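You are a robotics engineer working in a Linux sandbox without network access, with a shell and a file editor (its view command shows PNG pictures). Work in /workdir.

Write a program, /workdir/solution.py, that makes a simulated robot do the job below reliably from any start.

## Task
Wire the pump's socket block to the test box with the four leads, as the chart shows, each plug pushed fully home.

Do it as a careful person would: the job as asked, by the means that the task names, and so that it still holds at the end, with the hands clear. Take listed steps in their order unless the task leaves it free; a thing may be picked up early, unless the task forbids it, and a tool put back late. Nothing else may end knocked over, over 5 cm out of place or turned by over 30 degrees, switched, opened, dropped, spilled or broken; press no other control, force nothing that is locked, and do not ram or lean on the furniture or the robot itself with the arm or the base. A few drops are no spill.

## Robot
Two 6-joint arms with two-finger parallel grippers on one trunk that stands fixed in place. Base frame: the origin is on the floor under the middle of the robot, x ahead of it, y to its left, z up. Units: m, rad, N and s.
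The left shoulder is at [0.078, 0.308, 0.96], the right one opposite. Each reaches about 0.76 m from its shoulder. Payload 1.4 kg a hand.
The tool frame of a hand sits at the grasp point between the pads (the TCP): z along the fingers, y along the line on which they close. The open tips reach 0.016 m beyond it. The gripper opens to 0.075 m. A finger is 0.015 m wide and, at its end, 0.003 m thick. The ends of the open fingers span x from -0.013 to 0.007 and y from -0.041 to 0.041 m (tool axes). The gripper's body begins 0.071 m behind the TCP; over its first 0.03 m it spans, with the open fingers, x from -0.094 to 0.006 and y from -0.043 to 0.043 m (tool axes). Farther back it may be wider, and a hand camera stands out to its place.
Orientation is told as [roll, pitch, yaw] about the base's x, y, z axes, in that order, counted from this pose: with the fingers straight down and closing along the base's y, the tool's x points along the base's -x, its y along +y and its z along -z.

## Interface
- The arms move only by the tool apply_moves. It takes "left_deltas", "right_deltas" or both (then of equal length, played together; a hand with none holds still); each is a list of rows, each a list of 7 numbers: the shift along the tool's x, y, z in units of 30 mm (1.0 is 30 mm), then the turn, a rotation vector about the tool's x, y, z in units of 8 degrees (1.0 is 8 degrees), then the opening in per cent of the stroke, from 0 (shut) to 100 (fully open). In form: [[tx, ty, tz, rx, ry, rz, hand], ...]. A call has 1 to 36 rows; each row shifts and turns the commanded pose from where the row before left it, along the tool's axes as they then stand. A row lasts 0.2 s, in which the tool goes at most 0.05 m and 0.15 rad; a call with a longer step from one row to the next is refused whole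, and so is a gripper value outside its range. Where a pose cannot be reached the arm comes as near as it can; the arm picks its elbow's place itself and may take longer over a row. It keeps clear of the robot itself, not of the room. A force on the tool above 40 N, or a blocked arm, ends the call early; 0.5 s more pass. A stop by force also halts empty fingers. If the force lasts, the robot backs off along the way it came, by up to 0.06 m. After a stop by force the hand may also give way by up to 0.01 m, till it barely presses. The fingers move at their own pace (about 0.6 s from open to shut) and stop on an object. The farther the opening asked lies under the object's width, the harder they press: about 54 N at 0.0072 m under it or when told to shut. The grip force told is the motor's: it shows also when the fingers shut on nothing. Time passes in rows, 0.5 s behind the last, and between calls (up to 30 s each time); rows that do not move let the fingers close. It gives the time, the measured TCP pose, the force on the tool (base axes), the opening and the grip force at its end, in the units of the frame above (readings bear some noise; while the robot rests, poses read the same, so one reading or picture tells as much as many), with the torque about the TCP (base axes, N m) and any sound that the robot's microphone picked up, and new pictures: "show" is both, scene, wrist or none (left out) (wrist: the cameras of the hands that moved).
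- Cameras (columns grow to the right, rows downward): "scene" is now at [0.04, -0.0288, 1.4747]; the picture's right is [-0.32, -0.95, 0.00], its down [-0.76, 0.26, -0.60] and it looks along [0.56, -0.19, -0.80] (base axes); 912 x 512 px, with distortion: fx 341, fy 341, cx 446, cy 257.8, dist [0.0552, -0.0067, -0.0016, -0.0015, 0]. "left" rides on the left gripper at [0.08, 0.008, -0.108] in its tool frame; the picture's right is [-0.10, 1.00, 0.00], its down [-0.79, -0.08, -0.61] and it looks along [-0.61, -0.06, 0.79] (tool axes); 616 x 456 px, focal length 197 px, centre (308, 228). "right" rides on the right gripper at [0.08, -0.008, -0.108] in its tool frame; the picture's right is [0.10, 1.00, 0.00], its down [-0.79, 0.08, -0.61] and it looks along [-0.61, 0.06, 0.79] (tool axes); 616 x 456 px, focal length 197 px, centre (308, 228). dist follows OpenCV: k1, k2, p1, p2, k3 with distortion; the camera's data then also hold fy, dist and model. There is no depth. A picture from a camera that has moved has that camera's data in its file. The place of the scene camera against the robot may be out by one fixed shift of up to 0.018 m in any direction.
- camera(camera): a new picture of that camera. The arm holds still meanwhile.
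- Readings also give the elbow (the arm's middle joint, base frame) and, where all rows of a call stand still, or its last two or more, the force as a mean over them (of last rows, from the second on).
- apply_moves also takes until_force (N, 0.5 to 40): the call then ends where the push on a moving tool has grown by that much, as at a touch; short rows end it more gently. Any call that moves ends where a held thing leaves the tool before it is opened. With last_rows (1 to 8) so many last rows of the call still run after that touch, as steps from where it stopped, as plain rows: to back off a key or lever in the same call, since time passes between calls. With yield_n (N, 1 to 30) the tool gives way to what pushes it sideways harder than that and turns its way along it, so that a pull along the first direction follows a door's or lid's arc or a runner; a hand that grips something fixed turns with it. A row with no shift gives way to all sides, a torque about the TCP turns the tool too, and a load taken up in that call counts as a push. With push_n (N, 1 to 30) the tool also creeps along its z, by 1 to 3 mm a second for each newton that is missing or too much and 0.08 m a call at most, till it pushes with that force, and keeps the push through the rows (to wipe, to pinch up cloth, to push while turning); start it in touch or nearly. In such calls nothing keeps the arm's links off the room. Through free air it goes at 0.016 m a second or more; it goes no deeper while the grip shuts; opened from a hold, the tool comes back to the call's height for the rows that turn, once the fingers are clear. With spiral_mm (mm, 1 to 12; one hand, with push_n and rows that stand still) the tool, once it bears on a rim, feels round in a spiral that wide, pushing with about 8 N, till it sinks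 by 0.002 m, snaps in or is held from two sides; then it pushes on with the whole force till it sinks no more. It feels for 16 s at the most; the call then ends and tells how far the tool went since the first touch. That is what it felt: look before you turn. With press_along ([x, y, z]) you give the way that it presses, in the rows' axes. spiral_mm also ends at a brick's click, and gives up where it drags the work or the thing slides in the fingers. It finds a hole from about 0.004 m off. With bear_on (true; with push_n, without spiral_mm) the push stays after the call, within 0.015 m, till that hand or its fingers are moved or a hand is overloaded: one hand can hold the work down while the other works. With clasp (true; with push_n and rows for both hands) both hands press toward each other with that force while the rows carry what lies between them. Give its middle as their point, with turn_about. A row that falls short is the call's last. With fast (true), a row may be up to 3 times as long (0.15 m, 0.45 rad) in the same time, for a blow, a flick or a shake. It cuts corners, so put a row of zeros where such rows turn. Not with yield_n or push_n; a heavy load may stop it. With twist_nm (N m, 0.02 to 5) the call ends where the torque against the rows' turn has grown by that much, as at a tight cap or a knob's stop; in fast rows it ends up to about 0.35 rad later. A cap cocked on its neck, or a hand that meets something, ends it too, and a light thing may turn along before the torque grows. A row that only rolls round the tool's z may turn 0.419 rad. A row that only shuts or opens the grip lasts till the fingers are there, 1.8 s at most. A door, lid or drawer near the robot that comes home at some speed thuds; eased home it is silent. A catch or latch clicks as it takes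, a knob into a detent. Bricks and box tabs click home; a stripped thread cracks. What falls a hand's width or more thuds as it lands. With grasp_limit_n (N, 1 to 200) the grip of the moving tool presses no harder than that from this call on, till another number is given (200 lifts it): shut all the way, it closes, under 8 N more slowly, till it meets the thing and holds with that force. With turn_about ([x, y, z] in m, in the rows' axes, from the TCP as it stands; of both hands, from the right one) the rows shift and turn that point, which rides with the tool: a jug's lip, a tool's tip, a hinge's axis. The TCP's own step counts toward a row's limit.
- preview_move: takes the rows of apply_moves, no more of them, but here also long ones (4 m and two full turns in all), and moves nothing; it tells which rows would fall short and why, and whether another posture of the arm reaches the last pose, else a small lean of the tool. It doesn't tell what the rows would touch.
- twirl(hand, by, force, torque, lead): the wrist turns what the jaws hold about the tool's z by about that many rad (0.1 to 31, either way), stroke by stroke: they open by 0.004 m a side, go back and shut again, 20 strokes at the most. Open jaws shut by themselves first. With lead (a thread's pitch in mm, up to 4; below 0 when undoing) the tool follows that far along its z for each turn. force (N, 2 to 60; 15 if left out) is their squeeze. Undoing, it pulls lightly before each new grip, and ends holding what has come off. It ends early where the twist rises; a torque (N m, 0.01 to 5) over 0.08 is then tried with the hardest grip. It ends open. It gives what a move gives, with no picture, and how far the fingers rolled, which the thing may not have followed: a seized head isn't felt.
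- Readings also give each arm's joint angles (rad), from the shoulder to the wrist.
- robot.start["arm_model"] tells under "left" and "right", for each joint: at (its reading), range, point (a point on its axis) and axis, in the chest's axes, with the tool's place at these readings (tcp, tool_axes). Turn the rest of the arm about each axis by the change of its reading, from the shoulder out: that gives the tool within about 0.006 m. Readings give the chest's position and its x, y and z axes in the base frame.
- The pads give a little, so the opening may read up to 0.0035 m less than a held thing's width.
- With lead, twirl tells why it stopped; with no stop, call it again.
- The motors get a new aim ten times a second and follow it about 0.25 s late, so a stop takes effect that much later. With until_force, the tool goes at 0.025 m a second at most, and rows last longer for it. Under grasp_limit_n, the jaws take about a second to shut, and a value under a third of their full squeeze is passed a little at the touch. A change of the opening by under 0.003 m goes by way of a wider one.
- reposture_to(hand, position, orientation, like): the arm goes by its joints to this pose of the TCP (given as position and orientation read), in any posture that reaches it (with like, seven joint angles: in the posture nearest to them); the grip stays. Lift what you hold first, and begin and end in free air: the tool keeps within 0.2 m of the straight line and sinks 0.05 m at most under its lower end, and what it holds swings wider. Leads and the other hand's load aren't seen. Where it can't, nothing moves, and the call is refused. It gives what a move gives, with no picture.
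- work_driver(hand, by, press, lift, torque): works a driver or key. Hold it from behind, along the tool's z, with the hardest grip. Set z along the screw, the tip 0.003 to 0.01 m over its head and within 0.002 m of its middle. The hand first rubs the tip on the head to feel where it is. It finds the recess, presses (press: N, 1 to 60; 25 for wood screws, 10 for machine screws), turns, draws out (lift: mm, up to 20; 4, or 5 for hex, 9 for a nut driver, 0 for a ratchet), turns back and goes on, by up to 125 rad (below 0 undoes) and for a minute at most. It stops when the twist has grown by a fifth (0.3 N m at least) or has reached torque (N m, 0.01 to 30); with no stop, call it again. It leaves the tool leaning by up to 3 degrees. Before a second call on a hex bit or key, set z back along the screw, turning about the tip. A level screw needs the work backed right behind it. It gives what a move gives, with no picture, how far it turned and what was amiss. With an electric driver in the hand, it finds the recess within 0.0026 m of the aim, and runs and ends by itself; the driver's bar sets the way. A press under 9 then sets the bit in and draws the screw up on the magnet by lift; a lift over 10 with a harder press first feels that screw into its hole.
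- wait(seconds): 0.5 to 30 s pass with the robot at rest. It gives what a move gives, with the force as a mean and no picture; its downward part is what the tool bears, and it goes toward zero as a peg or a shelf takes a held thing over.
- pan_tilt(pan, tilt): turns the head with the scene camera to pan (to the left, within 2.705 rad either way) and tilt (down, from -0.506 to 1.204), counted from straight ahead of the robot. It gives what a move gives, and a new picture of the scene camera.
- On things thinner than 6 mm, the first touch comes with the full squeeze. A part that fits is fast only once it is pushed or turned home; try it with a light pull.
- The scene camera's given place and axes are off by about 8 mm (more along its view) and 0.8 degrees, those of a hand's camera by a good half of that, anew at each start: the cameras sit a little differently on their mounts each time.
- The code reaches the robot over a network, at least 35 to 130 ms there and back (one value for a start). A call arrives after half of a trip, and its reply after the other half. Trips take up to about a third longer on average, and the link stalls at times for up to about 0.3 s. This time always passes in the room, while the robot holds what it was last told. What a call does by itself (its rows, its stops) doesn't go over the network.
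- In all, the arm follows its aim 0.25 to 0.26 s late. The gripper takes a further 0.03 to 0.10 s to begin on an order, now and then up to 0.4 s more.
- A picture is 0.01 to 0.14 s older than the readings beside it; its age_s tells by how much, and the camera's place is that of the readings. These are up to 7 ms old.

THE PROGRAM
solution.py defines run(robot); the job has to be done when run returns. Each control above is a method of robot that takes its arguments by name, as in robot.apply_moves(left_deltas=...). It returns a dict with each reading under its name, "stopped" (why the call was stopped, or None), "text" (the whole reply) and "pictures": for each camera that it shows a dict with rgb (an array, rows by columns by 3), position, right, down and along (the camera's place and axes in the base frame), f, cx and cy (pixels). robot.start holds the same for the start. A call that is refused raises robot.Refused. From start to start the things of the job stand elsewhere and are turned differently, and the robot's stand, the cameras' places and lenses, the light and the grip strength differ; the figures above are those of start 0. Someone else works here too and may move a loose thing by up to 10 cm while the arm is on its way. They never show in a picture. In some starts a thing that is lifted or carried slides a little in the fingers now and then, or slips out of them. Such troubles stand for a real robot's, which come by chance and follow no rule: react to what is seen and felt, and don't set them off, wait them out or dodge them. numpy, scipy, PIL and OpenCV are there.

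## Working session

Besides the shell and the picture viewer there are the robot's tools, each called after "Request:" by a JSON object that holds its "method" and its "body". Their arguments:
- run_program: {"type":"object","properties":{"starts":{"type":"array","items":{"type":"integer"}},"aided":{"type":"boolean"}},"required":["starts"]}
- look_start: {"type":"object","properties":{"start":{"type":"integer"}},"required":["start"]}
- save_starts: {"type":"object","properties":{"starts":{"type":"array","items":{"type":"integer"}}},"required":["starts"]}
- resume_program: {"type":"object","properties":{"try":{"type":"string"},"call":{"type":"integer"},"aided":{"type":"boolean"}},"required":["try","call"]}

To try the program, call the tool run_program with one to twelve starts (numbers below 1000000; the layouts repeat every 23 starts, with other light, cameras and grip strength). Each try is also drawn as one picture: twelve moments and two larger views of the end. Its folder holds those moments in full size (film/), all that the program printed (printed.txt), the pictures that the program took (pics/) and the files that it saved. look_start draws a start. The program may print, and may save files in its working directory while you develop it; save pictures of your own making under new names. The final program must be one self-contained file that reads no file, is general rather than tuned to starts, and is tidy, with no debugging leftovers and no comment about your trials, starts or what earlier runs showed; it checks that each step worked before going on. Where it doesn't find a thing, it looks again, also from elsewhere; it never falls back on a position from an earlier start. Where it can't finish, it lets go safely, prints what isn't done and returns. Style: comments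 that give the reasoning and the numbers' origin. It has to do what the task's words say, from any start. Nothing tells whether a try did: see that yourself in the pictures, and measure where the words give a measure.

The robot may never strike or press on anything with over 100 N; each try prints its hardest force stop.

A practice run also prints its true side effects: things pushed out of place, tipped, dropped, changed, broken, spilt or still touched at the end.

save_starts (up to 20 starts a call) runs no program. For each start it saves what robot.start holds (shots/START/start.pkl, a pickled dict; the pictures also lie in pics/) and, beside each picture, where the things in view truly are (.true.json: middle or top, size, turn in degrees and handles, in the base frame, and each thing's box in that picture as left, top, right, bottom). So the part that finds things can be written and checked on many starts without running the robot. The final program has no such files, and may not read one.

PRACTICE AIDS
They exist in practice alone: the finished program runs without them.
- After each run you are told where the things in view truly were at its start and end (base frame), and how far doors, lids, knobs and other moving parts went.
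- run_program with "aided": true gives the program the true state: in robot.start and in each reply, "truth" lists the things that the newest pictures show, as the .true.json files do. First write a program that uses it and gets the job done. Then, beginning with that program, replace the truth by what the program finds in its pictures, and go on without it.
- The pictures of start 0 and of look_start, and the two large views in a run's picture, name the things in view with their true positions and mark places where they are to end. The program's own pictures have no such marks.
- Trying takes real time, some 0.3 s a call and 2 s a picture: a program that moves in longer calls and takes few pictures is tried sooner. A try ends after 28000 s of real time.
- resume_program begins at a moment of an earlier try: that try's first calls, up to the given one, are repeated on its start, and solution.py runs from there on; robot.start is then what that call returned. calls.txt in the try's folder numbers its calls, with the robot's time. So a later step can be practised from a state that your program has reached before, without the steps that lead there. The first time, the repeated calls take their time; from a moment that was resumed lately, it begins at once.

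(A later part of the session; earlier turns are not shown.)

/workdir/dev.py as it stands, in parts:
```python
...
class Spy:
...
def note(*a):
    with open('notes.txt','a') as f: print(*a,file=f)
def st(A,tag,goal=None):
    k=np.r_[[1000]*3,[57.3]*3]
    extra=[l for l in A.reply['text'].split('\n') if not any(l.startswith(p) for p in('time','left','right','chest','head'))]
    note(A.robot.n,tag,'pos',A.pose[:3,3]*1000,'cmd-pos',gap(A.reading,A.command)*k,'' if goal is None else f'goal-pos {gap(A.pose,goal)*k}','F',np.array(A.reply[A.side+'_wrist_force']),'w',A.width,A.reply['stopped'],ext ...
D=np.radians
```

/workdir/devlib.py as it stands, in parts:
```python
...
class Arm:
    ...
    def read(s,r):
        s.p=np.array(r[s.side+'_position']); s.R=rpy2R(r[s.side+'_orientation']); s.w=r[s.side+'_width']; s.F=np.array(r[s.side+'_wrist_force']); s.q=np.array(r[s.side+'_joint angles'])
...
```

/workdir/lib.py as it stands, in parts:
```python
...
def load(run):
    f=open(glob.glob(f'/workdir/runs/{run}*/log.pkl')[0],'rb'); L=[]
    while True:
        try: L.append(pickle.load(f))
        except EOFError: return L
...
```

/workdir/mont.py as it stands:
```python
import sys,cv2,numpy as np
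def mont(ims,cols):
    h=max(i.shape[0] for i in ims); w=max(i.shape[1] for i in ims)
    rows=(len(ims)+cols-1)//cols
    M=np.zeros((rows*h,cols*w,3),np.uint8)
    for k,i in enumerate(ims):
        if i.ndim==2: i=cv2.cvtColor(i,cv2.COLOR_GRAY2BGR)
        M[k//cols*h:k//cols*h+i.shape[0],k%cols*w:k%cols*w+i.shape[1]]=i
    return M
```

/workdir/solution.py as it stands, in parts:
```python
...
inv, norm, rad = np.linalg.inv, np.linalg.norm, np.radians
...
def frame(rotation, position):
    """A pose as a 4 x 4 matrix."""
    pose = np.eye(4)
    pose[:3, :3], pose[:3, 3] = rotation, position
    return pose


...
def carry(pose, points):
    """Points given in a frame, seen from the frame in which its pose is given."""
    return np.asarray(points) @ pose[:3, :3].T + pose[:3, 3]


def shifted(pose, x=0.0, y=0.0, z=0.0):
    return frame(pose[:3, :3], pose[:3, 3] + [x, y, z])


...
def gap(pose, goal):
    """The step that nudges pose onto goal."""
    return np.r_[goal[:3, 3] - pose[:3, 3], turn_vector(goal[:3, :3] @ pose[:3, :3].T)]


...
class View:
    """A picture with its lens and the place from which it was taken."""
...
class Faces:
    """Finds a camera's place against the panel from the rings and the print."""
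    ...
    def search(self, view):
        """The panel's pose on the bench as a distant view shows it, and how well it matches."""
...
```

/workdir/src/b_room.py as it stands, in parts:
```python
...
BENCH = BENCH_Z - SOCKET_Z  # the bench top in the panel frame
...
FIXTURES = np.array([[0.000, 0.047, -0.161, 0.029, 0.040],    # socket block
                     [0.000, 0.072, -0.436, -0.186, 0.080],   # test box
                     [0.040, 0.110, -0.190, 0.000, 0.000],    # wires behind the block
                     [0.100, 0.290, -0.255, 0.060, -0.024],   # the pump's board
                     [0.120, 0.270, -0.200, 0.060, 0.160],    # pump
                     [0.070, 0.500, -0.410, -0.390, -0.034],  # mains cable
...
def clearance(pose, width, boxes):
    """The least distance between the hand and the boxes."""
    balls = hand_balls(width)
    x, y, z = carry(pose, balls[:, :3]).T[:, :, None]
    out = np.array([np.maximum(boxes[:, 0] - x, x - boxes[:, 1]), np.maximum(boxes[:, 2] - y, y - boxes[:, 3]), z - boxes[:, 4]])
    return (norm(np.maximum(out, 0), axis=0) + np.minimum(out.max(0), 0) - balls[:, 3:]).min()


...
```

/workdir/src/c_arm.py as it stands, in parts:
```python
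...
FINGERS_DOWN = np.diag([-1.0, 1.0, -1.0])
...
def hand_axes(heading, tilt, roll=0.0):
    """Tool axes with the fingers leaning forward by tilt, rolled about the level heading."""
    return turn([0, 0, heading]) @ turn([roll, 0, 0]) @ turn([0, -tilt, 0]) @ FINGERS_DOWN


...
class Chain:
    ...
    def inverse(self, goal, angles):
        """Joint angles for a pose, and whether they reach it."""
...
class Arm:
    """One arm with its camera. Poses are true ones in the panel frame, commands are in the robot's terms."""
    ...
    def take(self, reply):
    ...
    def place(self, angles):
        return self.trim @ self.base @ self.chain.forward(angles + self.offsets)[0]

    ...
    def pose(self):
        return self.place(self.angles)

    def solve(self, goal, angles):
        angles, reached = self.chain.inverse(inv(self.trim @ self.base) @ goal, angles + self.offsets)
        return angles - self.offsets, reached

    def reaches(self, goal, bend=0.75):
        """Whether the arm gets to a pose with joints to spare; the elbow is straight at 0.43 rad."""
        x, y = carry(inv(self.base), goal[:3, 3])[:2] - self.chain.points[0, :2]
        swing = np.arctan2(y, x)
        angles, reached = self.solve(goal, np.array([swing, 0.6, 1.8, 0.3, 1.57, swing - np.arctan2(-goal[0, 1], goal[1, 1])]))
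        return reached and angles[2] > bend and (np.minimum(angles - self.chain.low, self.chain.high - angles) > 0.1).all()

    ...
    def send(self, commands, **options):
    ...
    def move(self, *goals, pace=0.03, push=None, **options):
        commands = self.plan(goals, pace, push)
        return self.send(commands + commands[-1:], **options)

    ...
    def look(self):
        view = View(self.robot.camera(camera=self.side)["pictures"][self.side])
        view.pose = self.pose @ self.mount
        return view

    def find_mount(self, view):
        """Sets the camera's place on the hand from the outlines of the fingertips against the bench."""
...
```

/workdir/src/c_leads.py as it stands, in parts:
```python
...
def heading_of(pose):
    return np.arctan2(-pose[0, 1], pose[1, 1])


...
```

```bash
cd /workdir; cat src/c_arm.py src/c_leads.py
```

```text
# ---------------------------------------------------------------- the arms
FINGERS_DOWN = np.diag([-1.0, 1.0, -1.0])
JOINTS = [0, 1, 3, 4, 5, 6]  # the third of the seven readings is a dummy
STROKE = 0.075
# Friction holds each joint this far (rad) behind its command, either way round a small bias.
PLAY = np.array([0.002, 0.001, 0.001, 0.002, 0.003, 0.0])  # the link trails the motor's reading by this
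FRICTION = np.array([0.0035, 0.0185, 0.014, 0.014, 0.0155, 0.009]) + PLAY
FRICTION_BIAS = np.array([0.0, 0.0, -0.005, 0.001, 0.0, 0.0])
STIFFNESS = np.array([80.0, 80.0, 80.0, 10.0, 10.0, 10.0])  # N m per rad of lag


def hand_axes(heading, tilt, roll=0.0):
    """Tool axes with the fingers leaning forward by tilt, rolled about the level heading."""
    return turn([0, 0, heading]) @ turn([roll, 0, 0]) @ turn([0, -tilt, 0]) @ FINGERS_DOWN


def finger(side, width):
    """Corners of the last 40 mm of a finger in tool axes: a wedge, as the hand's camera shows it."""
    return np.array([[x * MM, side * (width / 2 + (y + 0.2) * MM), z * MM]
                     for z, xs, thick in ((16, (-2.3, 7), 3), (-24, (-43.5, 7.7), 10)) for x in xs for y in (0, thick)])


class Chain:
    """The kinematics of one arm."""

    def __init__(self, model, chest):
        self.rest = np.array(model["at"])[JOINTS]
        self.low, self.high = np.array(model["range"])[JOINTS].T
        self.points = carry(chest, np.array(model["point"])[JOINTS])
        self.axes = np.array([unit(chest[:3, :3] @ a) for a in np.array(model["axis"])[JOINTS]])
        self.tool = chest @ framed(model["tool_axes"], model["tcp"])

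    def forward(self, angles):
        """The tool's pose and its Jacobian (shift of the TCP, then turn, in base axes)."""
        pose, points, axes = np.eye(4), [], []
        for point, axis, angle in zip(self.points, self.axes, angles - self.rest):
            points.append(carry(pose, point))
            axes.append(pose[:3, :3] @ axis)
            rotation = turn(axis * angle)
            pose = pose @ frame(rotation, point - rotation @ point)
        pose = pose @ self.tool
        return pose, np.r_[np.cross(axes, pose[:3, 3] - np.array(points)).T, np.transpose(axes)]

    def inverse(self, goal, angles):
        """Joint angles for a pose, and whether they reach it."""
        weight = np.array([1, 1, 1, 0.2, 0.2, 0.2])
        for _ in range(40):
            pose, jacobian = self.forward(angles)
            miss, jacobian = gap(pose, goal) * weight, jacobian * weight[:, None]
            if norm(miss) < 5e-5:
                break
            step = jacobian.T @ np.linalg.solve(jacobian @ jacobian.T + 1e-5 * np.eye(6), miss)
            angles = np.clip(angles + step * min(1, 0.4 / np.abs(step).max()), self.low, self.high)
        return angles, norm(miss) < 1e-3


class Arm:
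    """One arm with its camera. Poses are true ones in the panel frame, commands are in the robot's terms."""

    def __init__(self, robot, side):
        self.robot, self.side = robot, side
        start = robot.start
        self.chain = Chain(start["arm_model"][side], framed(start["chest axes"], start["chest position"]))
        self.base, self.offsets, self.trim = np.eye(4), np.zeros(6), np.eye(4)
        self.command = None
        self.take(start)
        self.mount = inv(self.reading) @ View(start["pictures"][side]).pose
        self.opening = STROKE
        self.sightings = []

    def take(self, reply):
        self.reply = reply
        axes = Rotation.from_euler("xyz", reply[self.side + "_orientation"]).as_matrix() @ FINGERS_DOWN
        self.reading = frame(axes, reply[self.side + "_position"])
        if self.command is None or reply["stopped"]:  # a stop puts the command where the tool is
            self.command, self.load = self.reading, np.zeros(6)
        motors = self.chain.inverse(self.reading, np.array(reply[self.side + "_joint angles"])[JOINTS])[0]
        lead = self.chain.inverse(self.command, motors)[0] - motors - FRICTION_BIAS
        self.angles = motors - PLAY * np.clip(2 * lead / FRICTION, -1, 1)
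        self.width = reply[self.side + "_width"]

    def place(self, angles):
        return self.trim @ self.base @ self.chain.forward(angles + self.offsets)[0]

    @property
    def pose(self):
        return self.place(self.angles)

    def solve(self, goal, angles):
        angles, reached = self.chain.inverse(inv(self.trim @ self.base) @ goal, angles + self.offsets)
        return angles - self.offsets, reached

    def reaches(self, goal, bend=0.75):
        """Whether the arm gets to a pose with joints to spare; the elbow is straight at 0.43 rad."""
        x, y = carry(inv(self.base), goal[:3, 3])[:2] - self.chain.points[0, :2]
        swing = np.arctan2(y, x)
        angles, reached = self.solve(goal, np.array([swing, 0.6, 1.8, 0.3, 1.57, swing - np.arctan2(-goal[0, 1], goal[1, 1])]))
        return reached and angles[2] > bend and (np.minimum(angles - self.chain.low, self.chain.high - angles) > 0.1).all()

    def route(self, goal, boxes, via=()):
        """Goals that lead to goal clear of the boxes and within reach, by the lowest way that does."""
        width = max(self.opening, self.width)
        least = min(0.012, *(clearance(pose, width, boxes) - 0.003 for pose in (self.pose, goal)))
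        for level in max(self.pose[2, 3], goal[2, 3]) + np.array([0, 0.03, 0.07, 0.12, 0.18]):
            goals = [shifted(pose, z=level - pose[2, 3]) for pose in (self.pose, *via, goal)] + [goal]
            angles = self.angles
            for pose in between(self.pose, goals, 0.02):
                angles, reached = self.solve(pose, angles)
                if not reached or clearance(pose, width, boxes) < least:
                    break
            else:
                return goals
        return None

    def send(self, commands, **options):
        rows = []
        for command in commands:
            leap = gap(self.command, command)
            for left in range(int(max(norm(leap[:3]) / 0.049, norm(leap[3:]) / 0.145)), -1, -1):
                following = nudged(self.command, gap(self.command, command) / (left + 1))
                step = inv(self.command) @ following
                rows.append([*(step[:3, 3] / 0.03), *(turn_vector(step[:3, :3]) / rad(8)), 100 * self.opening / STROKE])
                self.command = following
        for first in range(0, len(rows), 36):
            self.take(self.robot.apply_moves(**{self.side + "_deltas": np.array(rows[first:first + 36]).tolist()}, **options))
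            if self.reply["stopped"]:
                break
        return self.reply

    def plan(self, goals, pace, push):
        """Commands that lead the tool along straight lines through the goals, ahead of friction.

        The joints are springs. To push without turning the hand, each is led by the lag that its
        share of the force needs; push is (force in the panel frame, its point in tool axes).
        """
        angles, commands = self.angles, []
        first, last = self.load, np.zeros(6) if push is None else self.lag(goals[-1], *push)
        lead = self.chain.inverse(self.command, angles + first)[0] - angles - FRICTION_BIAS - first
        lead = np.clip(lead, -1.4 * FRICTION, 1.4 * FRICTION)
        path = between(self.pose, goals, pace)
        path += path[-1:] * (int(np.abs(last - first).max() / 0.04) - len(path))
        for i, pose in enumerate(path, 1):
            ahead = self.solve(pose, angles)[0]
            way = np.sign(ahead - angles) * (np.abs(ahead - angles) > 0.0007)
            lead = np.where(way == 0, lead, way * np.maximum(FRICTION, lead * way))
            angles = ahead
            commands.append(self.chain.forward(angles + lead + FRICTION_BIAS + first + (last - first) * i / len(path))[0])
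        self.load = last
        return commands

    def lag(self, goal, force, point):
        pose, jacobian = self.chain.forward(self.solve(goal, self.angles)[0] + self.offsets)
        force = self.base[:3, :3].T @ force
        return jacobian.T @ np.r_[force, np.cross(pose[:3, :3] @ point, force)] / STIFFNESS

    def move(self, *goals, pace=0.03, push=None, **options):
        commands = self.plan(goals, pace, push)
        return self.send(commands + commands[-1:], **options)

    def settle(self, goal, within=0.0012, tries=5):
        for _ in range(tries):
            step = gap(self.pose, goal)
            if norm(step[:3]) < within and norm(step[3:]) < 0.015:
                break
            self.move(goal, pace=0.01)

    def grip(self, opening, **options):
        self.opening = opening
        return self.send([self.command], **options)

    def look(self):
        view = View(self.robot.camera(camera=self.side)["pictures"][self.side])
        view.pose = self.pose @ self.mount
        return view

    def find_mount(self, view):
        """Sets the camera's place on the hand from the outlines of the fingertips against the bench."""
        green = view.rgb[..., 1].astype(float) - view.rgb[..., 0]
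        step = np.zeros(6)
        for radius, blur in ((30, 3), (16, 1), (16, 0.5)):
            disc = np.mgrid[-radius:radius + 1, -radius:radius + 1].reshape(2, -1).T
            windows = []
            for side in (1, -1):
                tip = view.pixels([0.003, side * (self.width / 2 + 0.002), 0.009], nudged(self.mount, step))
                pixels = disc[norm(disc, axis=1) < radius] + tip.round().astype(int)
                values = green[pixels[:, 1], pixels[:, 0]]
                low, high = np.percentile(values, [3, 70])
                windows.append((finger(side, self.width), pixels, 1 - np.clip((values - low) / (high - low), 0, 1.1)))

            def misfit(x):
                misses = [(cover(view.pixels(corners, nudged(self.mount, x)), pixels, blur) - seen) / 0.3
                          for corners, pixels, seen in windows]
                return np.concatenate([*misses, x[:3] / 0.005, x[3:] / 0.008])

            fit = least_squares(misfit, step, x_scale=0.005, diff_step=1e-3, max_nfev=15)
            step = fit.x
        return nudged(self.mount, step), 0.3 * np.sqrt(np.mean(fit.fun ** 2))

    def calibrate(self, base):
        """Fits the base's place and the joints' offsets to all sightings of the panel."""
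        spread = np.r_[0.03, 0.03, 0.006, 0.01, 0.01, 0.04, [0.04] * 6]
        noise = np.array([0.001, 0.001, 0.001, 0.003, 0.012, 0.004])

        def misfit(x):
            misses = []
            for angles, seen in self.sightings:
                camera = nudged(base, x[:6]) @ self.chain.forward(angles + x[6:])[0] @ self.mount
                # Compared at the middle of the socket row, which is what a sighting fixes best.
                middle = frame(np.eye(3), panel_point(200.0))
                misses.append(gap(middle, camera @ inv(seen) @ middle) / noise)
            return np.concatenate([*misses, x / spread])

        fit = least_squares(misfit, np.zeros(12), x_scale=spread)
        self.base, self.offsets = nudged(base, fit.x[:6]), fit.x[6:]
        return fit.fun[:-12].reshape(-1, 6) * noise


# ---------------------------------------------------------------- seeing the leads
# Each colour as it differs from the bench: direction (deg), its tolerance (deg) and strength in
# the plane of (red - green, blue - green), after dividing by the bench's own colour.
TINTS = {"red": (2, 16, 1.3), "yellow": (-35, 22, 0.8), "blue": (93, 35, 0.8), "green": (-148, 40, 0.36)}
# A plug along its own x, from the barrel's middle: barrel, sleeve, first bit of cable (from, to, radius).
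PLUG_PARTS = np.array([[-18, 18, 7], [-28, -18, 3.75], [-36, -28, 2.25]]) * MM
PLUG_RADIUS, PLUG_TIP, CABLE_RADIUS = 0.007, 0.034, 0.0023
CELL, MAP_CORNER, MAP_SHAPE = 0.0015, np.array([-0.25, -0.90]), (400, 940)


def along(heading):
    return np.stack(np.broadcast_arrays(np.cos(heading), np.sin(heading), 0.0), -1)


def lying(x, y, heading, radius=PLUG_RADIUS):
    """The pose of a plug or a piece of cable that lies on the bench."""
    return frame(turn([0, 0, heading]), [x, y, BENCH + radius])


def heading_of(pose):
    return np.arctan2(-pose[0, 1], pose[1, 1])


def plug_cover(view, pose, pixels, blur):
    ring = np.array([[0, np.cos(a), np.sin(a)] for a in np.arange(12) * np.pi / 6])
    parts = [np.r_[ring * radius + [back, 0, 0], ring * radius + [front, 0, 0]] for back, front, radius in PLUG_PARTS]
    return np.max([cover(view.pixels(carry(pose, part)), pixels, blur) for part in parts], axis=0)


def plug_stencils():
    """For every 15 degrees of heading, a kernel that favours a barrel with a cable behind and nothing around."""
    rows, columns = (np.indices((61, 61)) - 30) * CELL / MM
    for heading in rad(np.arange(0, 360, 15)):
        x = rows * np.cos(heading) + columns * np.sin(heading)
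        y = np.abs(columns * np.cos(heading) - rows * np.sin(heading))
        zones = [(1.0, (np.abs(x) < 17) & (y > 2.5) & (y < 6.5)), (0.3, (x > -40) & (x < -22) & (y < 2.5)),
                 (-0.4, (np.abs(x) < 20) & (y > 12) & (y < 16)), (-0.3, (x > 28) & (x < 42) & (y < 7))]
        yield heading, sum(weight * zone / zone.sum() for weight, zone in zones).astype(np.float32)


class Sight:
    """What a picture shows of the leads: for each colour an image from 0 to 1, and the same as a map of the bench."""

    def __init__(self, view):
        self.view = view
        rgb = cv2.GaussianBlur(view.rgb.astype(np.float32), (0, 0), 0.7)
        red, green, blue = rgb.transpose(2, 0, 1)
        bench = np.median(rgb[(green > 1.25 * red) & (green > 1.1 * blue) & (green > 45)], axis=0)
        red, green, blue = (rgb / bench).transpose(2, 0, 1)
        chroma = (red - green + 1j * (blue - green)) / ((red + green + blue) / 3 + 0.15)
        self.images = {}
        for colour, (direction, tolerance, strength) in TINTS.items():
            astray = np.angle(chroma * np.exp(-1j * rad(direction))) / rad(tolerance)
            self.images[colour] = (np.clip(np.abs(chroma) / strength, 0, 1) * np.clip(1.4 * (1 - astray ** 2), 0, 1)).astype(np.float32)
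        # The dark faces mirror the bench in the green lead's tint, but are far dimmer.
        self.images["green"] *= np.clip((green - 0.35) / 0.2, 0, 1)
        rows, columns = np.indices(MAP_SHAPE)
        grid = np.dstack([MAP_CORNER[0] + rows * CELL, MAP_CORNER[1] + columns * CELL, np.full(MAP_SHAPE, BENCH + 0.005)])
        open_to_view = np.uint8(norm(grid - view.pose[:3, 3], axis=2) < 0.55)
        eye = view.pose[:3, 3]
        for box in FIXTURES[FIXTURES[:, 4] > BENCH + 0.015]:
            foot = np.array([[x, y] for x in box[:2] for y in box[2:4]])
            shade = eye[:2] + (foot - eye[:2]) * (eye[2] - BENCH - 0.005) / max(eye[2] - box[4], 0.003)
            cells = (np.r_[foot, shade] - MAP_CORNER)[:, ::-1] / CELL
            cv2.fillConvexPoly(open_to_view, cv2.convexHull(cells.round().astype(np.int32)), 0)
        self.maps = {colour: view.sample(image, grid) * open_to_view for colour, image in self.images.items()}

    def at(self, colour, points):
        """The map's values at a two-dimensional array of points."""
        cells = ((points[..., :2] - MAP_CORNER) / CELL).astype(np.float32)
        return cv2.remap(self.maps[colour], cells[..., 1], cells[..., 0], cv2.INTER_LINEAR)

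    def fit(self, colour, placed, spread):
        """Fits a plug's outline to the picture. placed(x) is its pose, spread that of x round zero.

        Returns x and how much of the outline and the colour near it agree, from 0 to 1.
        """
        x, image = np.zeros(len(spread)), self.images[colour]
        for blur in (1.5, 0.6):
            middle = self.view.pixels(placed(x)[:3, 3]).round().astype(int)
            pixels = np.mgrid[-70:71, -70:71].reshape(2, -1).T + middle
            pixels = pixels[((pixels >= 0) & (pixels < image.shape[::-1])).all(1)]
            pixels = pixels[plug_cover(self.view, placed(x), pixels, blur + 1) > 0.05] if len(pixels) else pixels
            if len(pixels) < 30:
                return x, 0.0
            seen = image[pixels[:, 1], pixels[:, 0]]

            def misfit(x):
                return np.r_[plug_cover(self.view, placed(x * spread), pixels, blur) - seen, 0.5 * x]

            x = least_squares(misfit, x / spread + 1e-3, diff_step=None, max_nfev=8, xtol=1e-3).x * spread
        model = plug_cover(self.view, placed(x), pixels, blur)
        return x, np.minimum(model, seen).sum() / np.maximum(model, seen).sum()

    def plugs(self, colour):
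        """The plugs of a colour that lie on the bench, as (agreement, pose), the clearest first."""
        scores = np.array([cv2.filter2D(self.maps[colour], -1, stencil) for _, stencil in STENCILS])
        best, found = scores.max(0), []
        for _ in range(4):
            row, column = np.unravel_index(np.argmax(best), MAP_SHAPE)
            if best[row, column] < 0.5:
                break
            first = np.r_[MAP_CORNER + CELL * np.array([row, column]), STENCILS[scores[:, row, column].argmax()][0]]
            step, agreement = self.fit(colour, lambda x: lying(*(first + x)), np.array([0.005, 0.005, 0.3]))
            pose = lying(*(first + step))
            if all(norm(pose[:3, 3] - other[:3, 3]) > 0.011 for _, other in found):
                found.append((agreement, pose))
            hull = carry(pose, [[x, y, 0] for x in (-0.035, 0.03) for y in (-0.009, 0.009)])[:, :2]
            cv2.fillConvexPoly(best, cv2.convexHull(((hull - MAP_CORNER)[:, ::-1] / CELL).round().astype(np.int32)), 0)
            cv2.circle(best, (int(column), int(row)), 5, 0, -1)
        return sorted(found, key=lambda item: -item[0])

    def trace(self, colour, plug):
        """Poses every 10 mm along the cable from a plug's sleeve on, each with its x toward that plug."""
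        point, heading, line = carry(plug, [-0.028, 0, 0]), heading_of(plug) + np.pi, []
        turns = rad(np.arange(-45, 46, 3))
        for _ in range(38):
            rays = point + np.linspace(0.004, 0.022, 7)[:, None, None] * along(heading + turns)
            strength = self.at(colour, rays).mean(0) * (1 - 0.25 * turns ** 2)
            if strength.max() < 0.18:
                break
            weights = np.maximum(strength - 0.85 * strength.max(), 0)
            heading += turns @ weights / weights.sum()
            point = point + 0.01 * along(heading)
            line.append(lying(*point[:2], heading + np.pi, CABLE_RADIUS))
        return line


STENCILS = list(plug_stencils())
```

```bash
cd /workdir; cat lib.py dev.py exp_head.py exp10.py exp11.py t18.py
```

```text
import glob,pickle,json,time,os,sys
for _f in sorted(glob.glob('/workdir/src/[a-y]_*.py')): exec(compile(open(_f).read(),_f,'exec'))
from mont import mont
np.set_printoptions(precision=2,suppress=True,linewidth=170)
def load(run):
    f=open(glob.glob(f'/workdir/runs/{run}*/log.pkl')[0],'rb'); L=[]
    while True:
        try: L.append(pickle.load(f))
        except EOFError: return L
def up(rgb): return rgb[::-1,::-1,::-1].copy()
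def crop(im,x,y,w,h,k): return cv2.resize(im[y:y+h,x:x+w],None,fx=k,fy=k,interpolation=cv2.INTER_CUBIC)
def label(im,t): cv2.putText(im,str(t),(5,22),0,.7,(0,0,255),2); return im
def shots(run):
    out=[]
    for side,tag,vd,pose,w,truth,ib in pickle.load(open(glob.glob(f'/workdir/runs/{run}*/shots.pkl')[0],'rb')):
        v=View.__new__(View); v.__dict__=vd; out.append((side,tag,v,pose,w,truth,ib))
    return out
def boxes_on(im,v,B=None):
    for b in (FIXTURES if B is None else B):
        c=np.array([[x,y,z] for x in b[:2] for y in b[2:4] for z in (BENCH,b[4])])
        for i in range(8):
            for j in (1,2,4):
                if not i&j:
                    p=np.linspace(c[i],c[i|j],20); p=p[((p-v.pose[:3,3])@v.pose[:3,2])>.03]
                    if len(p)>1: cv2.polylines(im,[(v.pixels(p)*16).astype(np.int32)],False,(255,0,255),1,cv2.LINE_AA,4)
    return im


import pickle as _pk
np.set_printoptions(precision=1,suppress=True,linewidth=200)
class Spy:
    def __init__(s,robot):
        s._r=robot; s.start=robot.start; s.Refused=robot.Refused; s.n=0
        s.f=open('log.pkl','wb'); _pk.dump(('start',{},robot.start),s.f)
    def __getattr__(s,name):
        def call(**kw):
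            r=getattr(s._r,name)(**kw); s.n+=1
            _pk.dump((name,kw,r),s.f); s.f.flush(); return r
        return call
def note(*a):
    with open('notes.txt','a') as f: print(*a,file=f)
def st(A,tag,goal=None):
    k=np.r_[[1000]*3,[57.3]*3]
    extra=[l for l in A.reply['text'].split('\n') if not any(l.startswith(p) for p in('time','left','right','chest','head'))]
    note(A.robot.n,tag,'pos',A.pose[:3,3]*1000,'cmd-pos',gap(A.reading,A.command)*k,'' if goal is None else f'goal-pos {gap(A.pose,goal)*k}','F',np.array(A.reply[A.side+'_wrist_force']),'w',A.width,A.reply['stopped'],extra)
D=np.radians
K6=np.r_[[1000]*3,[57.3]*3]
def calib(robot,F,P,side):
    s,yc=(1,0.) if side=='left' else (-1,-.40)
    A=Arm(robot,side); A.base=inv(P)
    def at(x,y,z,h,t,r): return frame(hand_axes(s*D(h),D(t),s*D(r)),[x,yc+s*y,z])
    A.move(shifted(at(-.15,-.08,.10,0,0,0),z=.1),at(-.15,-.08,.05,0,-5,0))
    A.mount=A.find_mount(A.look())[0]
    for g in [at(-.14,-.10,.10,0,25,0),at(-.12,-.2,.06,10,20,-25),at(-.07,-.24,.03,0,45,-15),at(-.09,0,.04,-5,45,15),at(-.14,.06,.10,-25,25,0)]:
        A.move(g); v=A.look(); r=F.locate(v,v.pose,.03,.06)
        if r[1]>=9: A.sightings.append((A.angles,r[0])); res=A.calibrate(inv(P))
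    note(res*K6,A.offsets*1000,inv(A.base)[:3,3]*1000)
    return A
PT=np.array([.4955,.133,.7845])
def truth(A,name='green plug'):
    r=A.robot.camera(camera='scene'); out=[]
    for x in r['truth']:
        if x['name']==name:
            out.append((np.array(x['centre'])-PT,D(x['yaw']+90),x['tilt'],x['foot_top_z']))
    return out
def held(A,tag):
    for c,h,t,ft in truth(A):
        if c[2]>-.03: note('      ',tag,'plug',c*1000,round(np.degrees(h),1),t,ft,'tcp',A.pose[:3,3]*1000,'tilt',round(np.degrees(np.arcsin(A.pose[0,2])),1),A.width)
def run(robot):
    robot=Spy(robot); F=Faces(); rng=np.random.default_rng(1)
    P,score=F.search(View(robot.start['pictures']['scene']))
    A=calib(robot,F,P,'left')
    c,h,_,_=max(truth(A),key=lambda t:t[0][1]); fw=turn([0,0,h])[:,0]
    R=hand_axes(h,D(44)); p=c-fw*(.012+.006); p[2]=-.0445+.0163
    A.opening=.034
    A.move(frame(R,p+[0,0,.06])); A.move(frame(R,p+[0,0,.015]),pace=.01)
    g=frame(R,p+[0,0,-.002]); A.move(g,pace=.003); st(A,'down',g)
    A.grip(0); st(A,'shut')
    A.move(shifted(A.pose,z=.06),pace=.01); held(A,'up')
    R=hand_axes(0,D(44))
    A.move(frame(R,[-.10,.10,.03]),frame(R,[-.10,-.044,.02]))
    tip=R.T@[.0436,0,-.0094]
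    def see(tag):
        v=A.look(); pose,n=F.locate(v,v.pose); A.trim=pose@inv(v.pose)@A.trim
        t=(carry(A.pose,tip)-S)*1000
        note('   ',tag,n,(gap(v.pose,pose)*K6)[:3],'tip',t,'rot',turn_vector(A.pose[:3,:3]@R.T)*57.3); return t
    def at(x,y,z): return frame(R,S+np.array([x,y,z])*MM-R@tip)
    def push(f): return np.array([f,0,0.]),tip
    for k,(name,roll) in enumerate((('U',0),('EARTH',0),('L',-10),('PE',-25))):
        S=panel_point(SOCKETS[name]); R=hand_axes(0,D(44),D(roll))
        A.move(at(-40,0,5)); A.move(at(-12,0,5),pace=.01); see('first '+name); note(A.angles)
        for y in (0,2,-2,4,-4):
            A.move(at(-6,y,5),pace=.003); A.move(at(-2,y,5),pace=.002); A.move(at(-2,y,5),push=push(2)); t0=see('touch')
            if y==0: held(A,'touch')
            A.move(at(t0[0],y,-5),at(t0[0],y,0),pace=.001,push=push(2)); t=see('slid')
            if t[0]>t0[0]+1.5: break
        for f in ((8,14,18,20,12,18,0,24) if k==0 else (8,14,18,22,0,18)):
            A.move(at(t[0]+1,*t[1:]),push=push(f)); st(A,f'f {f}'); t[0]=see(f'f {f}')[0]
            if f in (18,24): held(A,'')
        A.move(at(*t)); see('relax'); held(A,'relax')
        for f in (5,10,14,17):
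            A.move(at(t[0]-1,*t[1:]),push=push(-f)); st(A,f'pull {f}')
            if carry(A.pose,tip)[0]<-.001: break
        A.move(at(-20,*t[1:]),pace=.004); held(A,'out')
        if A.width<.005 or carry(A.pose,tip)[0]>-.01: return
def run(robot):
    robot=Spy(robot); F=Faces()
    P,score=F.search(View(robot.start['pictures']['scene']))
    arms={}
    for side,s in (('left',1),('right',-1)):
        A=Arm(robot,side); A.move(frame(FINGERS_DOWN,[.27,s*.5,1.0]),pace=.045); arms[side]=A
    out=[]
    for side,s,yc in (('left',1,0.),('right',-1,-.40)):
        A=arms[side]; A.base=inv(P); park=A.pose
        def at(x,y,z,h,t,r): return frame(hand_axes(s*D(h),D(t),s*D(r)),[x,yc+s*y,z])
        def go(g):
            w=A.route(g,FIXTURES) if A.reaches(g) and clearance(g,A.opening,FIXTURES)>.01 else None
            if w: A.move(*w,pace=.045)
            else: note('no way',g[:3,3]*1000)
            return w
        go(at(-.15,-.08,.05,0,-5,0)); A.mount=A.find_mount(A.look())[0]
        for g in [at(-.14,-.10,.10,0,25,0),at(-.12,-.2,.06,10,20,-25),at(-.07,-.20,.03,0,45,-15),at(-.09,0,.04,-5,45,15),at(-.14,.06,.10,-25,25,0)]:
            go(g); v=A.look(); r=F.locate(v,v.pose,.03,.06)
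            if r[1]>=9: A.sightings.append((A.angles,r[0])); res=A.calibrate(inv(P))
        note(res*K6,A.offsets*1000,inv(A.base)[:3,3]*1000)
        def shot(tag):
            r=robot.camera(camera=side); v=View(r['pictures'][side]); v.pose=A.pose@A.mount
            out.append((side,tag,v.__dict__,A.pose,A.width,r['truth'],inv(A.base))); return r['truth']
        T=[]
        for g in [at(0,.17,.20,0,20,0),at(-.05,.17,.16,0,0,0),at(-.12,0,.16,0,0,0)]:
            if go(g): T+=shot('survey')
        pl={tuple(t['centre']):t for t in T if 'plug' in t['name'] and s*(t['centre'][1]+.1)>0}
        A.opening=.034
        for c,t in pl.items():
            c=carry(A.base,c); h=D(t['yaw']+90); c[2]=BENCH+.0163+.07
            if go(frame(hand_axes(h,D(44)),c-.018*turn([0,0,h])[:,0])): shot('hover')
        go(park)
    _pk.dump(out,open('shots.pkl','wb'))
from lib import *
ims=[]; T0=time.time(); n=0
for run in ('014_start2','014_start4','014_start7','014_start8','014_start14','014_start33'):
    for side,tag,v,pose,w,truth,ib in shots(run):
        S=Sight(v); im=cv2.resize(v.rgb,None,fx=2,fy=2,interpolation=cv2.INTER_CUBIC); out=''; n+=1
        for c in TINTS:
            tr=[(np.array(t['centre'])-[.4955,ib[1,3],.7845],rad(t['yaw']+90)) for t in truth if t['name']==c+' plug']
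            for a,p in S.plugs(c):
                e=''
                if tr:
                    cc,h=min(tr,key=lambda t:norm(t[0]-p[:3,3])); d=(cc-.008*along(h)-p[:3,3])*1000; e=f'({d[0]:.0f},{d[1]:.0f},{(np.degrees(h-heading_of(p))+180)%360-180:.0f})'
                line=S.trace(c,p)
                out+=f' {c[0]}{a:.2f}{e}n{len(line)}'
                px=lambda q:((v.pixels(q)+.5)*2*16).astype(np.int32)
                cv2.polylines(im,[px(carry(p,[[-.018,0,0],[.034,0,0]]))],False,(255,255,255) if a>.55 else (255,0,255),1,cv2.LINE_AA,4)
                if a>.55:
                    for q in line: cv2.circle(im,tuple(px(q[:3,3])),24,(0,0,0),-1,cv2.LINE_AA,4)
        print(run[9:],side[0],tag[0],out)
        if tag=='survey' and abs(pose[0,3])<.02: ims.append(label(up(im)[380:,260:980].copy(),run+side))
print((time.time()-T0)/n)
cv2.imwrite('v/a.png',mont(ims,3))
```

```bash
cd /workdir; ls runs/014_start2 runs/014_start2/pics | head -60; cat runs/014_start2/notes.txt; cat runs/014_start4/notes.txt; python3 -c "
import json;d=json.load(open('shots/0/pics/000_scene.true.json')) if __import__('os').path.exists('shots/0/pics/000_scene.true.json') else None
print(d)"; ls shots/0 shots/0/pics
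```

```text
runs/014_start2:
calls.txt
film
film.png
log.pkl
notes.txt
pics
printed.txt
shots.pkl
solution.py

runs/014_start2/pics:
000_left.json
000_left.png
000_right.json
000_right.png
000_scene.json
000_scene.png
003_left.json
003_left.png
006_left.json
006_left.png
009_left.json
009_left.png
011_left.json
011_left.png
014_left.json
014_left.png
016_left.json
016_left.png
019_left.json
019_left.png
021_left.json
021_left.png
023_left.json
023_left.png
026_left.json
026_left.png
028_left.json
028_left.png
030_left.json
030_left.png
034_right.json
034_right.png
037_right.json
037_right.png
039_right.json
039_right.png
042_right.json
042_right.png
044_right.json
044_right.png
047_right.json
047_right.png
049_right.json
049_right.png
052_right.json
052_right.png
054_right.json
054_right.png
no way [-150.  -80.   50.]
[[ 0.6 -0.  -0.5  0.2  0.1  0.2]
 [ 0.1 -2.3  0.   0.2  0.3  0.3]
 [ 2.3 -2.6 -0.5 -0.2 -0.3 -0.3]
 [-1.2  2.4  0.5 -0.1 -0.1 -0.2]
 [-1.7  2.6  0.3 -0.   0.3  0. ]] [  6.4   2.7  46.9 -25.7   1.5  37.9] [476.5 134.6 772.9]
no way [34.4 52.7 41.8]
[[-0.5 -0.2 -0.3  0.3  1.1  0.1]
 [-2.3  1.1  0.6  0.1 -0.6  0.1]
 [-0.6  0.4  0.9 -0.1 -0.7  0.1]
 [ 1.4 -2.2 -0.7 -0.3  0.6 -0.3]
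 [ 2.   0.9 -0.4  0.1  1.6 -0.1]] [  -4.3   12.7   17.5    7.7   46.2 -100.1] [491.8 116.7 777.8]
no way [ -50. -570.  160.]
no way [ 195.8 -466.4   41.8]
no way [-212.4 -653.2  212.6]
no way [-150.  -80.   50.]
[[ 0.3 -1.4  0.9  0.2 -0.   0.1]
 [ 1.1 -1.8 -0.2  0.1  0.4  0.3]
 [ 1.3 -3.1 -1.1 -0.1 -0.3 -0.3]
 [-1.3  2.2 -0.5 -0.2 -0.  -0.3]
 [-1.4  4.2  0.9 -0.1  0.5  0.2]] [-6.  -1.6 37.9 20.1  7.9 21.1] [474.8  91.7 777.5]
no way [198.2 137.6  41.8]
no way [208.   84.3  41.8]
[[ 0.7  0.1  1.   0.3  0.3  0.2]
 [-2.1  0.2  1.2  0.1 -1.  -0.1]
 [-0.8  0.1 -0.5 -0.1 -1.   0.1]
 [ 1.2 -1.4 -1.3 -0.3  0.3 -0. ]
 [ 0.9  1.  -0.4  0.1  1.6 -0.1]] [ -1.7 -12.9  26.8 -36.9  22.5  23. ] [494.6  76.9 779.7]
no way [ -50. -570.  160.]
no way [ 193.  -535.7   41.8]
no way [ 176.7 -587.6   41.8]
no way [ 121.8 -446.1   41.8]
{'time_s': 0.0, 'things': [{'name': 'green test lead', 'centre': [0.453, 0.199, 0.743], 'corners': [[0.384, 0.16, 0.742], [0.564, 0.186, 0.747], [0.556, 0.239, 0.747], [0.369, 0.213, 0.742]], 'top_z': 0.747, 'box': [259, 301, 310, 376]}, {'name': 'green plug', 'centre': [0.579, 0.242, 0.747], 'size': [0.014, 0.014, 0.052], 'yaw': -82.0, 'tilt': 90, 'foot_top_z': [0.739, 0.755], 'box': [255, 285, 264, 302]}, {'name': 'green plug', 'centre': [0.587, 0.189, 0.747], 'size': [0.014, 0.014, 0.052], 'yaw': -83.0, 'tilt': 90, 'foot_top_z': [0.74, 0.754], 'box': [279, 276, 285, 292]}, {'name': 'red test lead', 'centre': [0.407, -0.533, 0.743], 'corners': [[0.51, -0.574, 0.747], [0.517, -0.521, 0.747], [0.337, -0.49, 0.742], [0.331, -0.557, 0.742]], 'top_z': 0.747, 'box': [557, 228, 611, 293]}, {'name': 'red plug', 'centre': [0.54, -0.524, 0.747], 'size': [0.014, 0.014, 0.052], 'yaw': -98.0, 'tilt': 90, 'foot_top_z': [0.74, 0.754], 'box': [549, 218, 558, 233]}, {'name': 'red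 plug', 'centre': [0.532, -0.577, 0.747], 'size': [0.014, 0.014, 0.052], 'yaw': -98.0, 'tilt': 90, 'foot_top_z': [0.74, 0.754], 'box': [568, 215, 577, 229]}, {'name': 'blue test lead', 'centre': [0.435, 0.299, 0.744], 'corners': [[0.4, 0.222, 0.745], [0.533, 0.349, 0.747], [0.501, 0.391, 0.747], [0.359, 0.265, 0.745]], 'top_z': 0.747, 'box': [183, 324, 274, 392]}, {'name': 'blue plug', 'centre': [0.518, 0.405, 0.747], 'size': [0.014, 0.014, 0.052], 'yaw': -51.0, 'tilt': 90, 'foot_top_z': [0.74, 0.754], 'box': [168, 332, 186, 346]}, {'name': 'blue plug', 'centre': [0.552, 0.362, 0.747], 'size': [0.014, 0.014, 0.052], 'yaw': -54.0, 'tilt': 90, 'foot_top_z': [0.739, 0.755], 'box': [193, 313, 209, 327]}, {'name': 'yellow test lead', 'centre': [0.571, -0.403, 0.743], 'corners': [[0.495, -0.437, 0.742], [0.681, -0.416, 0.747], [0.675, -0.363, 0.747], [0.487, -0.382, 0.742]], 'top_z': 0.747, 'box': [480, 200, 534, 256]}, {'name': 'yellow plug', 'centre': [0.697, -0.36, 0.747], 'size': [0.014, 0.014, 0.052], 'yaw': -83.0, 'tilt': 90, 'foot_top_z': [0.74, 0.754], 'box': [473, 195, 482, 207]}, {'name': 'yellow plug', 'centre': [0.704, -0.414, 0.747], 'size': [0.014, 0.014, 0.052], 'yaw': -83.0, 'tilt': 90, 'foot_top_z': [0.74, 0.754], 'box': [488, 190, 498, 201]}]}
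shots/0:
pics
start.pkl

shots/0/pics:
000_left.json
000_left.png
000_left.true.json
000_right.json
000_right.png
000_right.true.json
000_scene.json
000_scene.png
000_scene.true.json
```

View /workdir/start0/pics/000_scene.png

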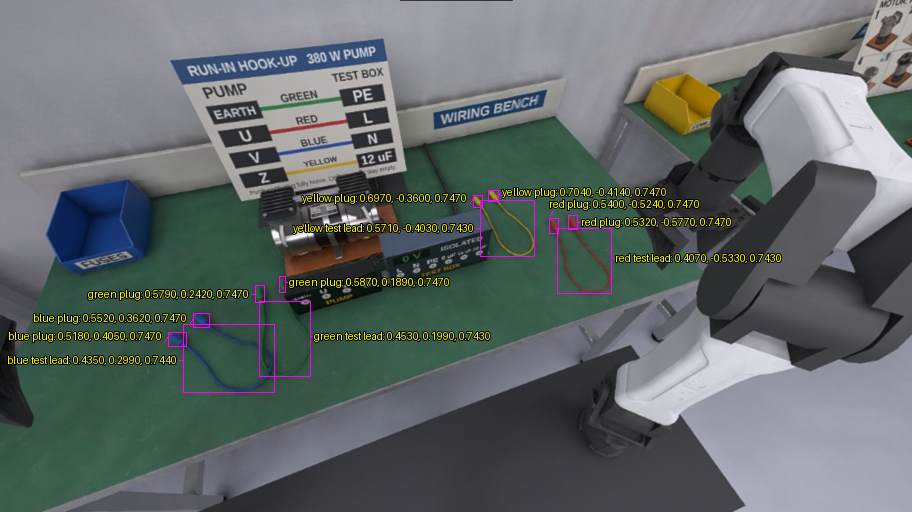

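```bash
cd /workdir; python3 - <<'E'
from lib import *
s=pickle.load(open('shots/0/start.pkl','rb'))
print(s['arm_model']['left']); print(s.keys()); print(s['text'])
for k in range(0,40,3):
    s=pickle.load(open(f'shots/{k}/start.pkl','rb')); print(k,s['chest position'],s['chest axes'][0],s['left_position'],s['right_position'],s['pictures']['left']['f'],s['pictures']['right']['f'])
L=load('014_start2')
for n,kw,r in L:
    if 'out of reach' in r['text']: print(n,[l for l in r['text'].split('\n') if 'reach' in l])
E
```

```text
{'at': [-0.42987, 0.11868, 0.0, 1.53868, 1.48911, 1.57359, -0.42028], 'range': [[-2.58309, 3.01942], [-1.53589, 2.05949], [0.0, 0.0], [0.03491, 3.05433], [-1.53589, 1.53589], [0.03491, 3.10669], [-2.05949, 2.05949]], 'point': [[0.06, 0.3, -0.0409], [0.0782, 0.3083, 0.0], [0.0782, 0.3083, 0.0], [0.1066, 0.3213, 0.2621], [0.3332, 0.4252, 0.3007], [0.3688, 0.4415, 0.2265], [0.3327, 0.4251, 0.1914]], 'axis': [[0.0, 0.0, -1.0], [-0.4167, 0.909, 0.0], [0.0, 0.0, 0.0], [-0.4167, 0.909, 0.0], [-0.4167, 0.909, 0.0], [0.909, 0.4167, -0.005], [0.0058, -0.0005, 1.0]], 'slides': [False, False, False, False, False, False, False], 'tcp': [0.2879, 0.4247, 0.0607], 'tool_axes': [[-0.9999, -0.0095, 0.0058], [-0.0095, 1.0, 0.0005], [-0.0058, 0.0005, -1.0]]}
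dict_keys(['stopped', 'text', 'time', 'left_position', 'left_orientation', 'left_wrist_force', 'left_moment', 'left_width', 'left_grasp_force', 'left_joint angles', 'left_elbow', 'right_position', 'right_orientation', 'right_wrist_force', 'right_moment', 'right_width', 'right_grasp_force', 'right_joint angles', 'right_elbow', 'chest position', 'chest axes', 'head pan, tilt', 'pictures', 'arm_model'])
time: 0.0
left_position: [0.2882, 0.4246, 1.0209]
left_orientation: [0.0, 0.005, 0.009]
left_wrist_force: [0.0, 0.4, 1.0]
left_moment: [0.02, -0.03, 0.02]
left_width: 0.075
left_grasp_force: 0.1
left_joint angles: [-0.429, 0.119, 0.0, 1.539, 1.489, 1.574, -0.421]
left_elbow: [0.1089, 0.3217, 1.2202]
right_position: [0.2315, -0.4955, 1.0209]
right_orientation: [-0.009, 0.003, -0.01]
right_wrist_force: [0.1, 0.8, -0.2]
right_moment: [0.01, 0.02, 0.0]
right_width: 0.0748
right_grasp_force: 0.1
right_joint angles: [-0.731, 0.082, 0.0, 1.58, 1.478, 1.58, -0.721]
right_elbow: [0.0919, -0.3263, 1.2227]
chest position: [-0.0001, 0.0001, 0.96]
chest axes: [[1.0, -0.0004, 0.0], [0.0004, 1.0, 0.0], [0.0, 0.0, 1.0]]
head pan, tilt: [-0.323, 0.934]
0 [-0.0001, 0.0001, 0.96] [1.0, -0.0004, 0.0] [0.2882, 0.4246, 1.0209] [0.2315, -0.4955, 1.0209] 196.6 196.6
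3 [-0.0001, -0.0001, 0.9601] [1.0, -0.0004, 0.0] [0.3069, 0.3, 1.0274] [0.2316, -0.4963, 1.0269] 196.6 196.6
6 [0.0, 0.0, 0.96] [1.0, -0.0004, 0.0] [0.2876, 0.4252, 1.021] [0.2273, -0.4911, 1.022] 196.6 196.6
9 [0.0001, 0.0, 0.9599] [1.0, -0.0004, 0.0] [0.3067, 0.2992, 1.0205] [0.2332, -0.4994, 1.0217] 196.6 196.6
12 [-0.0001, 0.0001, 0.96] [1.0, -0.0004, 0.0] [0.3069, 0.3002, 1.0268] [0.2313, -0.4959, 1.026] 196.6 196.6
15 [-0.0, 0.0002, 0.9598] [1.0, -0.0004, 0.0] [0.2752, 0.4455, 1.0212] [0.2502, -0.4787, 1.0212] 196.6 196.6
18 [-0.0001, -0.0001, 0.9598] [1.0, -0.0004, 0.0] [0.3068, 0.3018, 1.0194] [0.2781, -0.1846, 1.0227] 196.6 196.6
21 [-0.0002, -0.0, 0.9598] [1.0, -0.0004, 0.0] [0.2736, 0.4458, 1.0206] [0.2489, -0.4767, 1.0215] 196.6 196.6
24 [0.0, -0.0, 0.96] [1.0, -0.0004, 0.0] [0.3066, 0.3004, 1.0197] [0.296, -0.2606, 1.0228] 196.6 196.6
27 [-0.0001, -0.0001, 0.9601] [1.0, -0.0004, 0.0] [0.3061, 0.3008, 1.0186] [0.2127, -0.5096, 1.0201] 196.6 196.6
30 [0.0001, -0.0, 0.9598] [1.0, -0.0004, 0.0] [0.3062, 0.297, 1.0215] [0.2335, -0.4987, 1.022] 196.6 196.6
33 [0.0001, -0.0, 0.96] [1.0, -0.0004, 0.0] [0.3071, 0.2974, 1.0216] [0.313, -0.2408, 1.0231] 196.6 196.6
36 [-0.0, 0.0002, 0.9601] [1.0, -0.0004, 0.0] [0.2758, 0.4469, 1.0197] [0.2508, -0.48, 1.0198] 196.6 196.6
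39 [-0.0001, 0.0001, 0.96] [1.0, -0.0004, 0.0] [0.3064, 0.3001, 1.0202] [0.1953, -0.5251, 1.0213] 196.6 196.6
```

```bash
cd /workdir; cat > /tmp/p.py <<'E'
import re
s=open('src/c_arm.py').read()
old=s[s.index('    def reaches(self'):s.index('    def send(self')]
new='''    def posture(self, goal, bend=0.6):
        """Joint angles for a pose with some travel to spare, or None; the elbow is straight at 0.43 rad."""
        x, y = carry(inv(self.base), goal[:3, 3])[:2] - self.chain.points[0, :2]
        swing = -np.arctan2(y, x)
        angles, reached = self.solve(goal, np.array([swing, 0.6, 1.8, 0.3, 1.57, swing + heading_of(goal)]))
        spare = np.minimum(angles - self.chain.low, self.chain.high - angles).min()
        return angles if reached and angles[2] > bend and spare > 0.08 else None

    def route(self, goal, boxes):
        """Poses that lead to goal clear of the boxes, by the lowest way that does, or None.

        They are evenly spaced in the joints, so that all of them are within reach.
        """
        width = max(self.opening, self.width)
        least = min(0.012, *(clearance(pose, width, boxes) - 0.003 for pose in (self.pose, goal)))
        top = max(self.pose[2, 3], goal[2, 3])
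        ways = [[]] + [[shifted(pose, x=-back, z=top + rise - pose[2, 3]) for pose in (self.pose, goal)]
                       for rise in (0.0, 0.03, 0.07, 0.12) for back in (0.0, 0.06, 0.12)]
        for way in ways:
            knots = [self.angles] + [k for k in map(self.posture, way) if k is not None] + [self.posture(goal)]
            if knots[-1] is None:
                break
            path = [self.place(angles) for a, b in zip(knots, knots[1:])
                    for angles in np.linspace(a, b, 2 + int(np.abs(b - a).max() / 0.07))[1:]]
            if all(clearance(pose, width, boxes) > least for pose in path):
                return path
        return None

'''
open('src/c_arm.py','w').write(s.replace(old,new))
s=open('src/b_room.py').read()
s=s.replace("[0.120, 0.270, -0.200, 0.060, 0.160],    # pump","[0.120, 0.270, -0.200, 0.060, 0.200],    # pump")
open('src/b_room.py','w').write(s)
E
python3 /tmp/p.py
cat > exp12.py <<'E'
def run(robot):
    robot=Spy(robot); F=Faces(); rng=np.random.default_rng(int(robot.start['left_position'][0]*1e4))
    P,score=F.search(View(robot.start['pictures']['scene']))
    arms={}
    for side,s in (('left',1),('right',-1)):
        A=Arm(robot,side); A.move(frame(FINGERS_DOWN,[.27,s*.5,1.0]),pace=.045); arms[side]=A
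    out=[]; B=np.r_[FIXTURES,[[-.228,.5,-1,1,BENCH]]]
    for side,s,yc in (('left',1,0.),('right',-1,-.40)):
        A=arms[side]; A.base=inv(P); park=A.pose
        def at(x,y,z,h,t,r): return frame(hand_axes(s*D(h),D(t),s*D(r)),[x,yc+s*y,z])
        def go(g):
            w=A.route(g,B)
            if w:
                A.move(*w,pace=.049)
                if 'reach' in A.reply['text'] or A.reply['stopped']: note('SHORT',A.reply['text'])
            else: note('no way',g[:3,3]*1000)
            return w
        def shot(tag):
            r=robot.camera(camera=side); v=View(r['pictures'][side]); 
            motors=A.chain.inverse(A.reading,A.angles)[0]; lead=A.chain.inverse(A.command,motors)[0]-motors
            out.append(dict(side=side,tag=tag,view=v.__dict__,angles=A.angles,motors=motors,lead=lead,width=A.width,truth=r['truth'],mount=A.mount,P=P,q=r[side+'_joint angles'],reading=A.reading)); return r['truth']
        go(at(-.15,-.04,.04,0,5,0)); A.mount,rms=A.find_mount(A.look()); note('mount',rms); shot('mount')
        G=[]
        while len(G)<34:
            far=len(G)>=22
            g=at(*(rng.uniform([-.05,.08,.03,-20,20,-20],[.22,.35,.2,35,50,20]) if far else rng.uniform([-.2,-.3,.0,-30,5,-35],[-.05,.12,.16,30,55,35])))
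            if A.posture(g) is not None and clearance(g,.075,B)>.035: G.append(g)
        while G:
            g=G.pop(int(np.argmin([norm(gap(A.pose,g)*[1,1,1,.2,.2,.2]) for g in G])))
            if go(g): shot('r')
        go(park)
        # resync test
        if side=='right':
            want=shifted(A.reading,z=.02)
            r=robot.reposture_to(hand=side,position=want[:3,3].tolist(),orientation=Rotation.from_matrix(want[:3,:3]@FINGERS_DOWN).as_euler('xyz').tolist(),like=A.reply[side+'_joint angles'])
            A.command=want; A.take(r); st(A,'reposture'); note(r['text'])
            for d in (1,-1,1,-1):
                A.move(shifted(park,.03*d,.03*d,.03*d)); m=A.chain.inverse(A.reading,A.angles)[0]; note('lead',(A.chain.inverse(A.command,m)[0]-m)*1000)
    _pk.dump(out,open('shots.pkl','wb'))
E
cat src/[a-c]_*.py dev.py exp_head.py exp12.py > solution.py; python3 -c "import solution"
```

```text
(no output)
```

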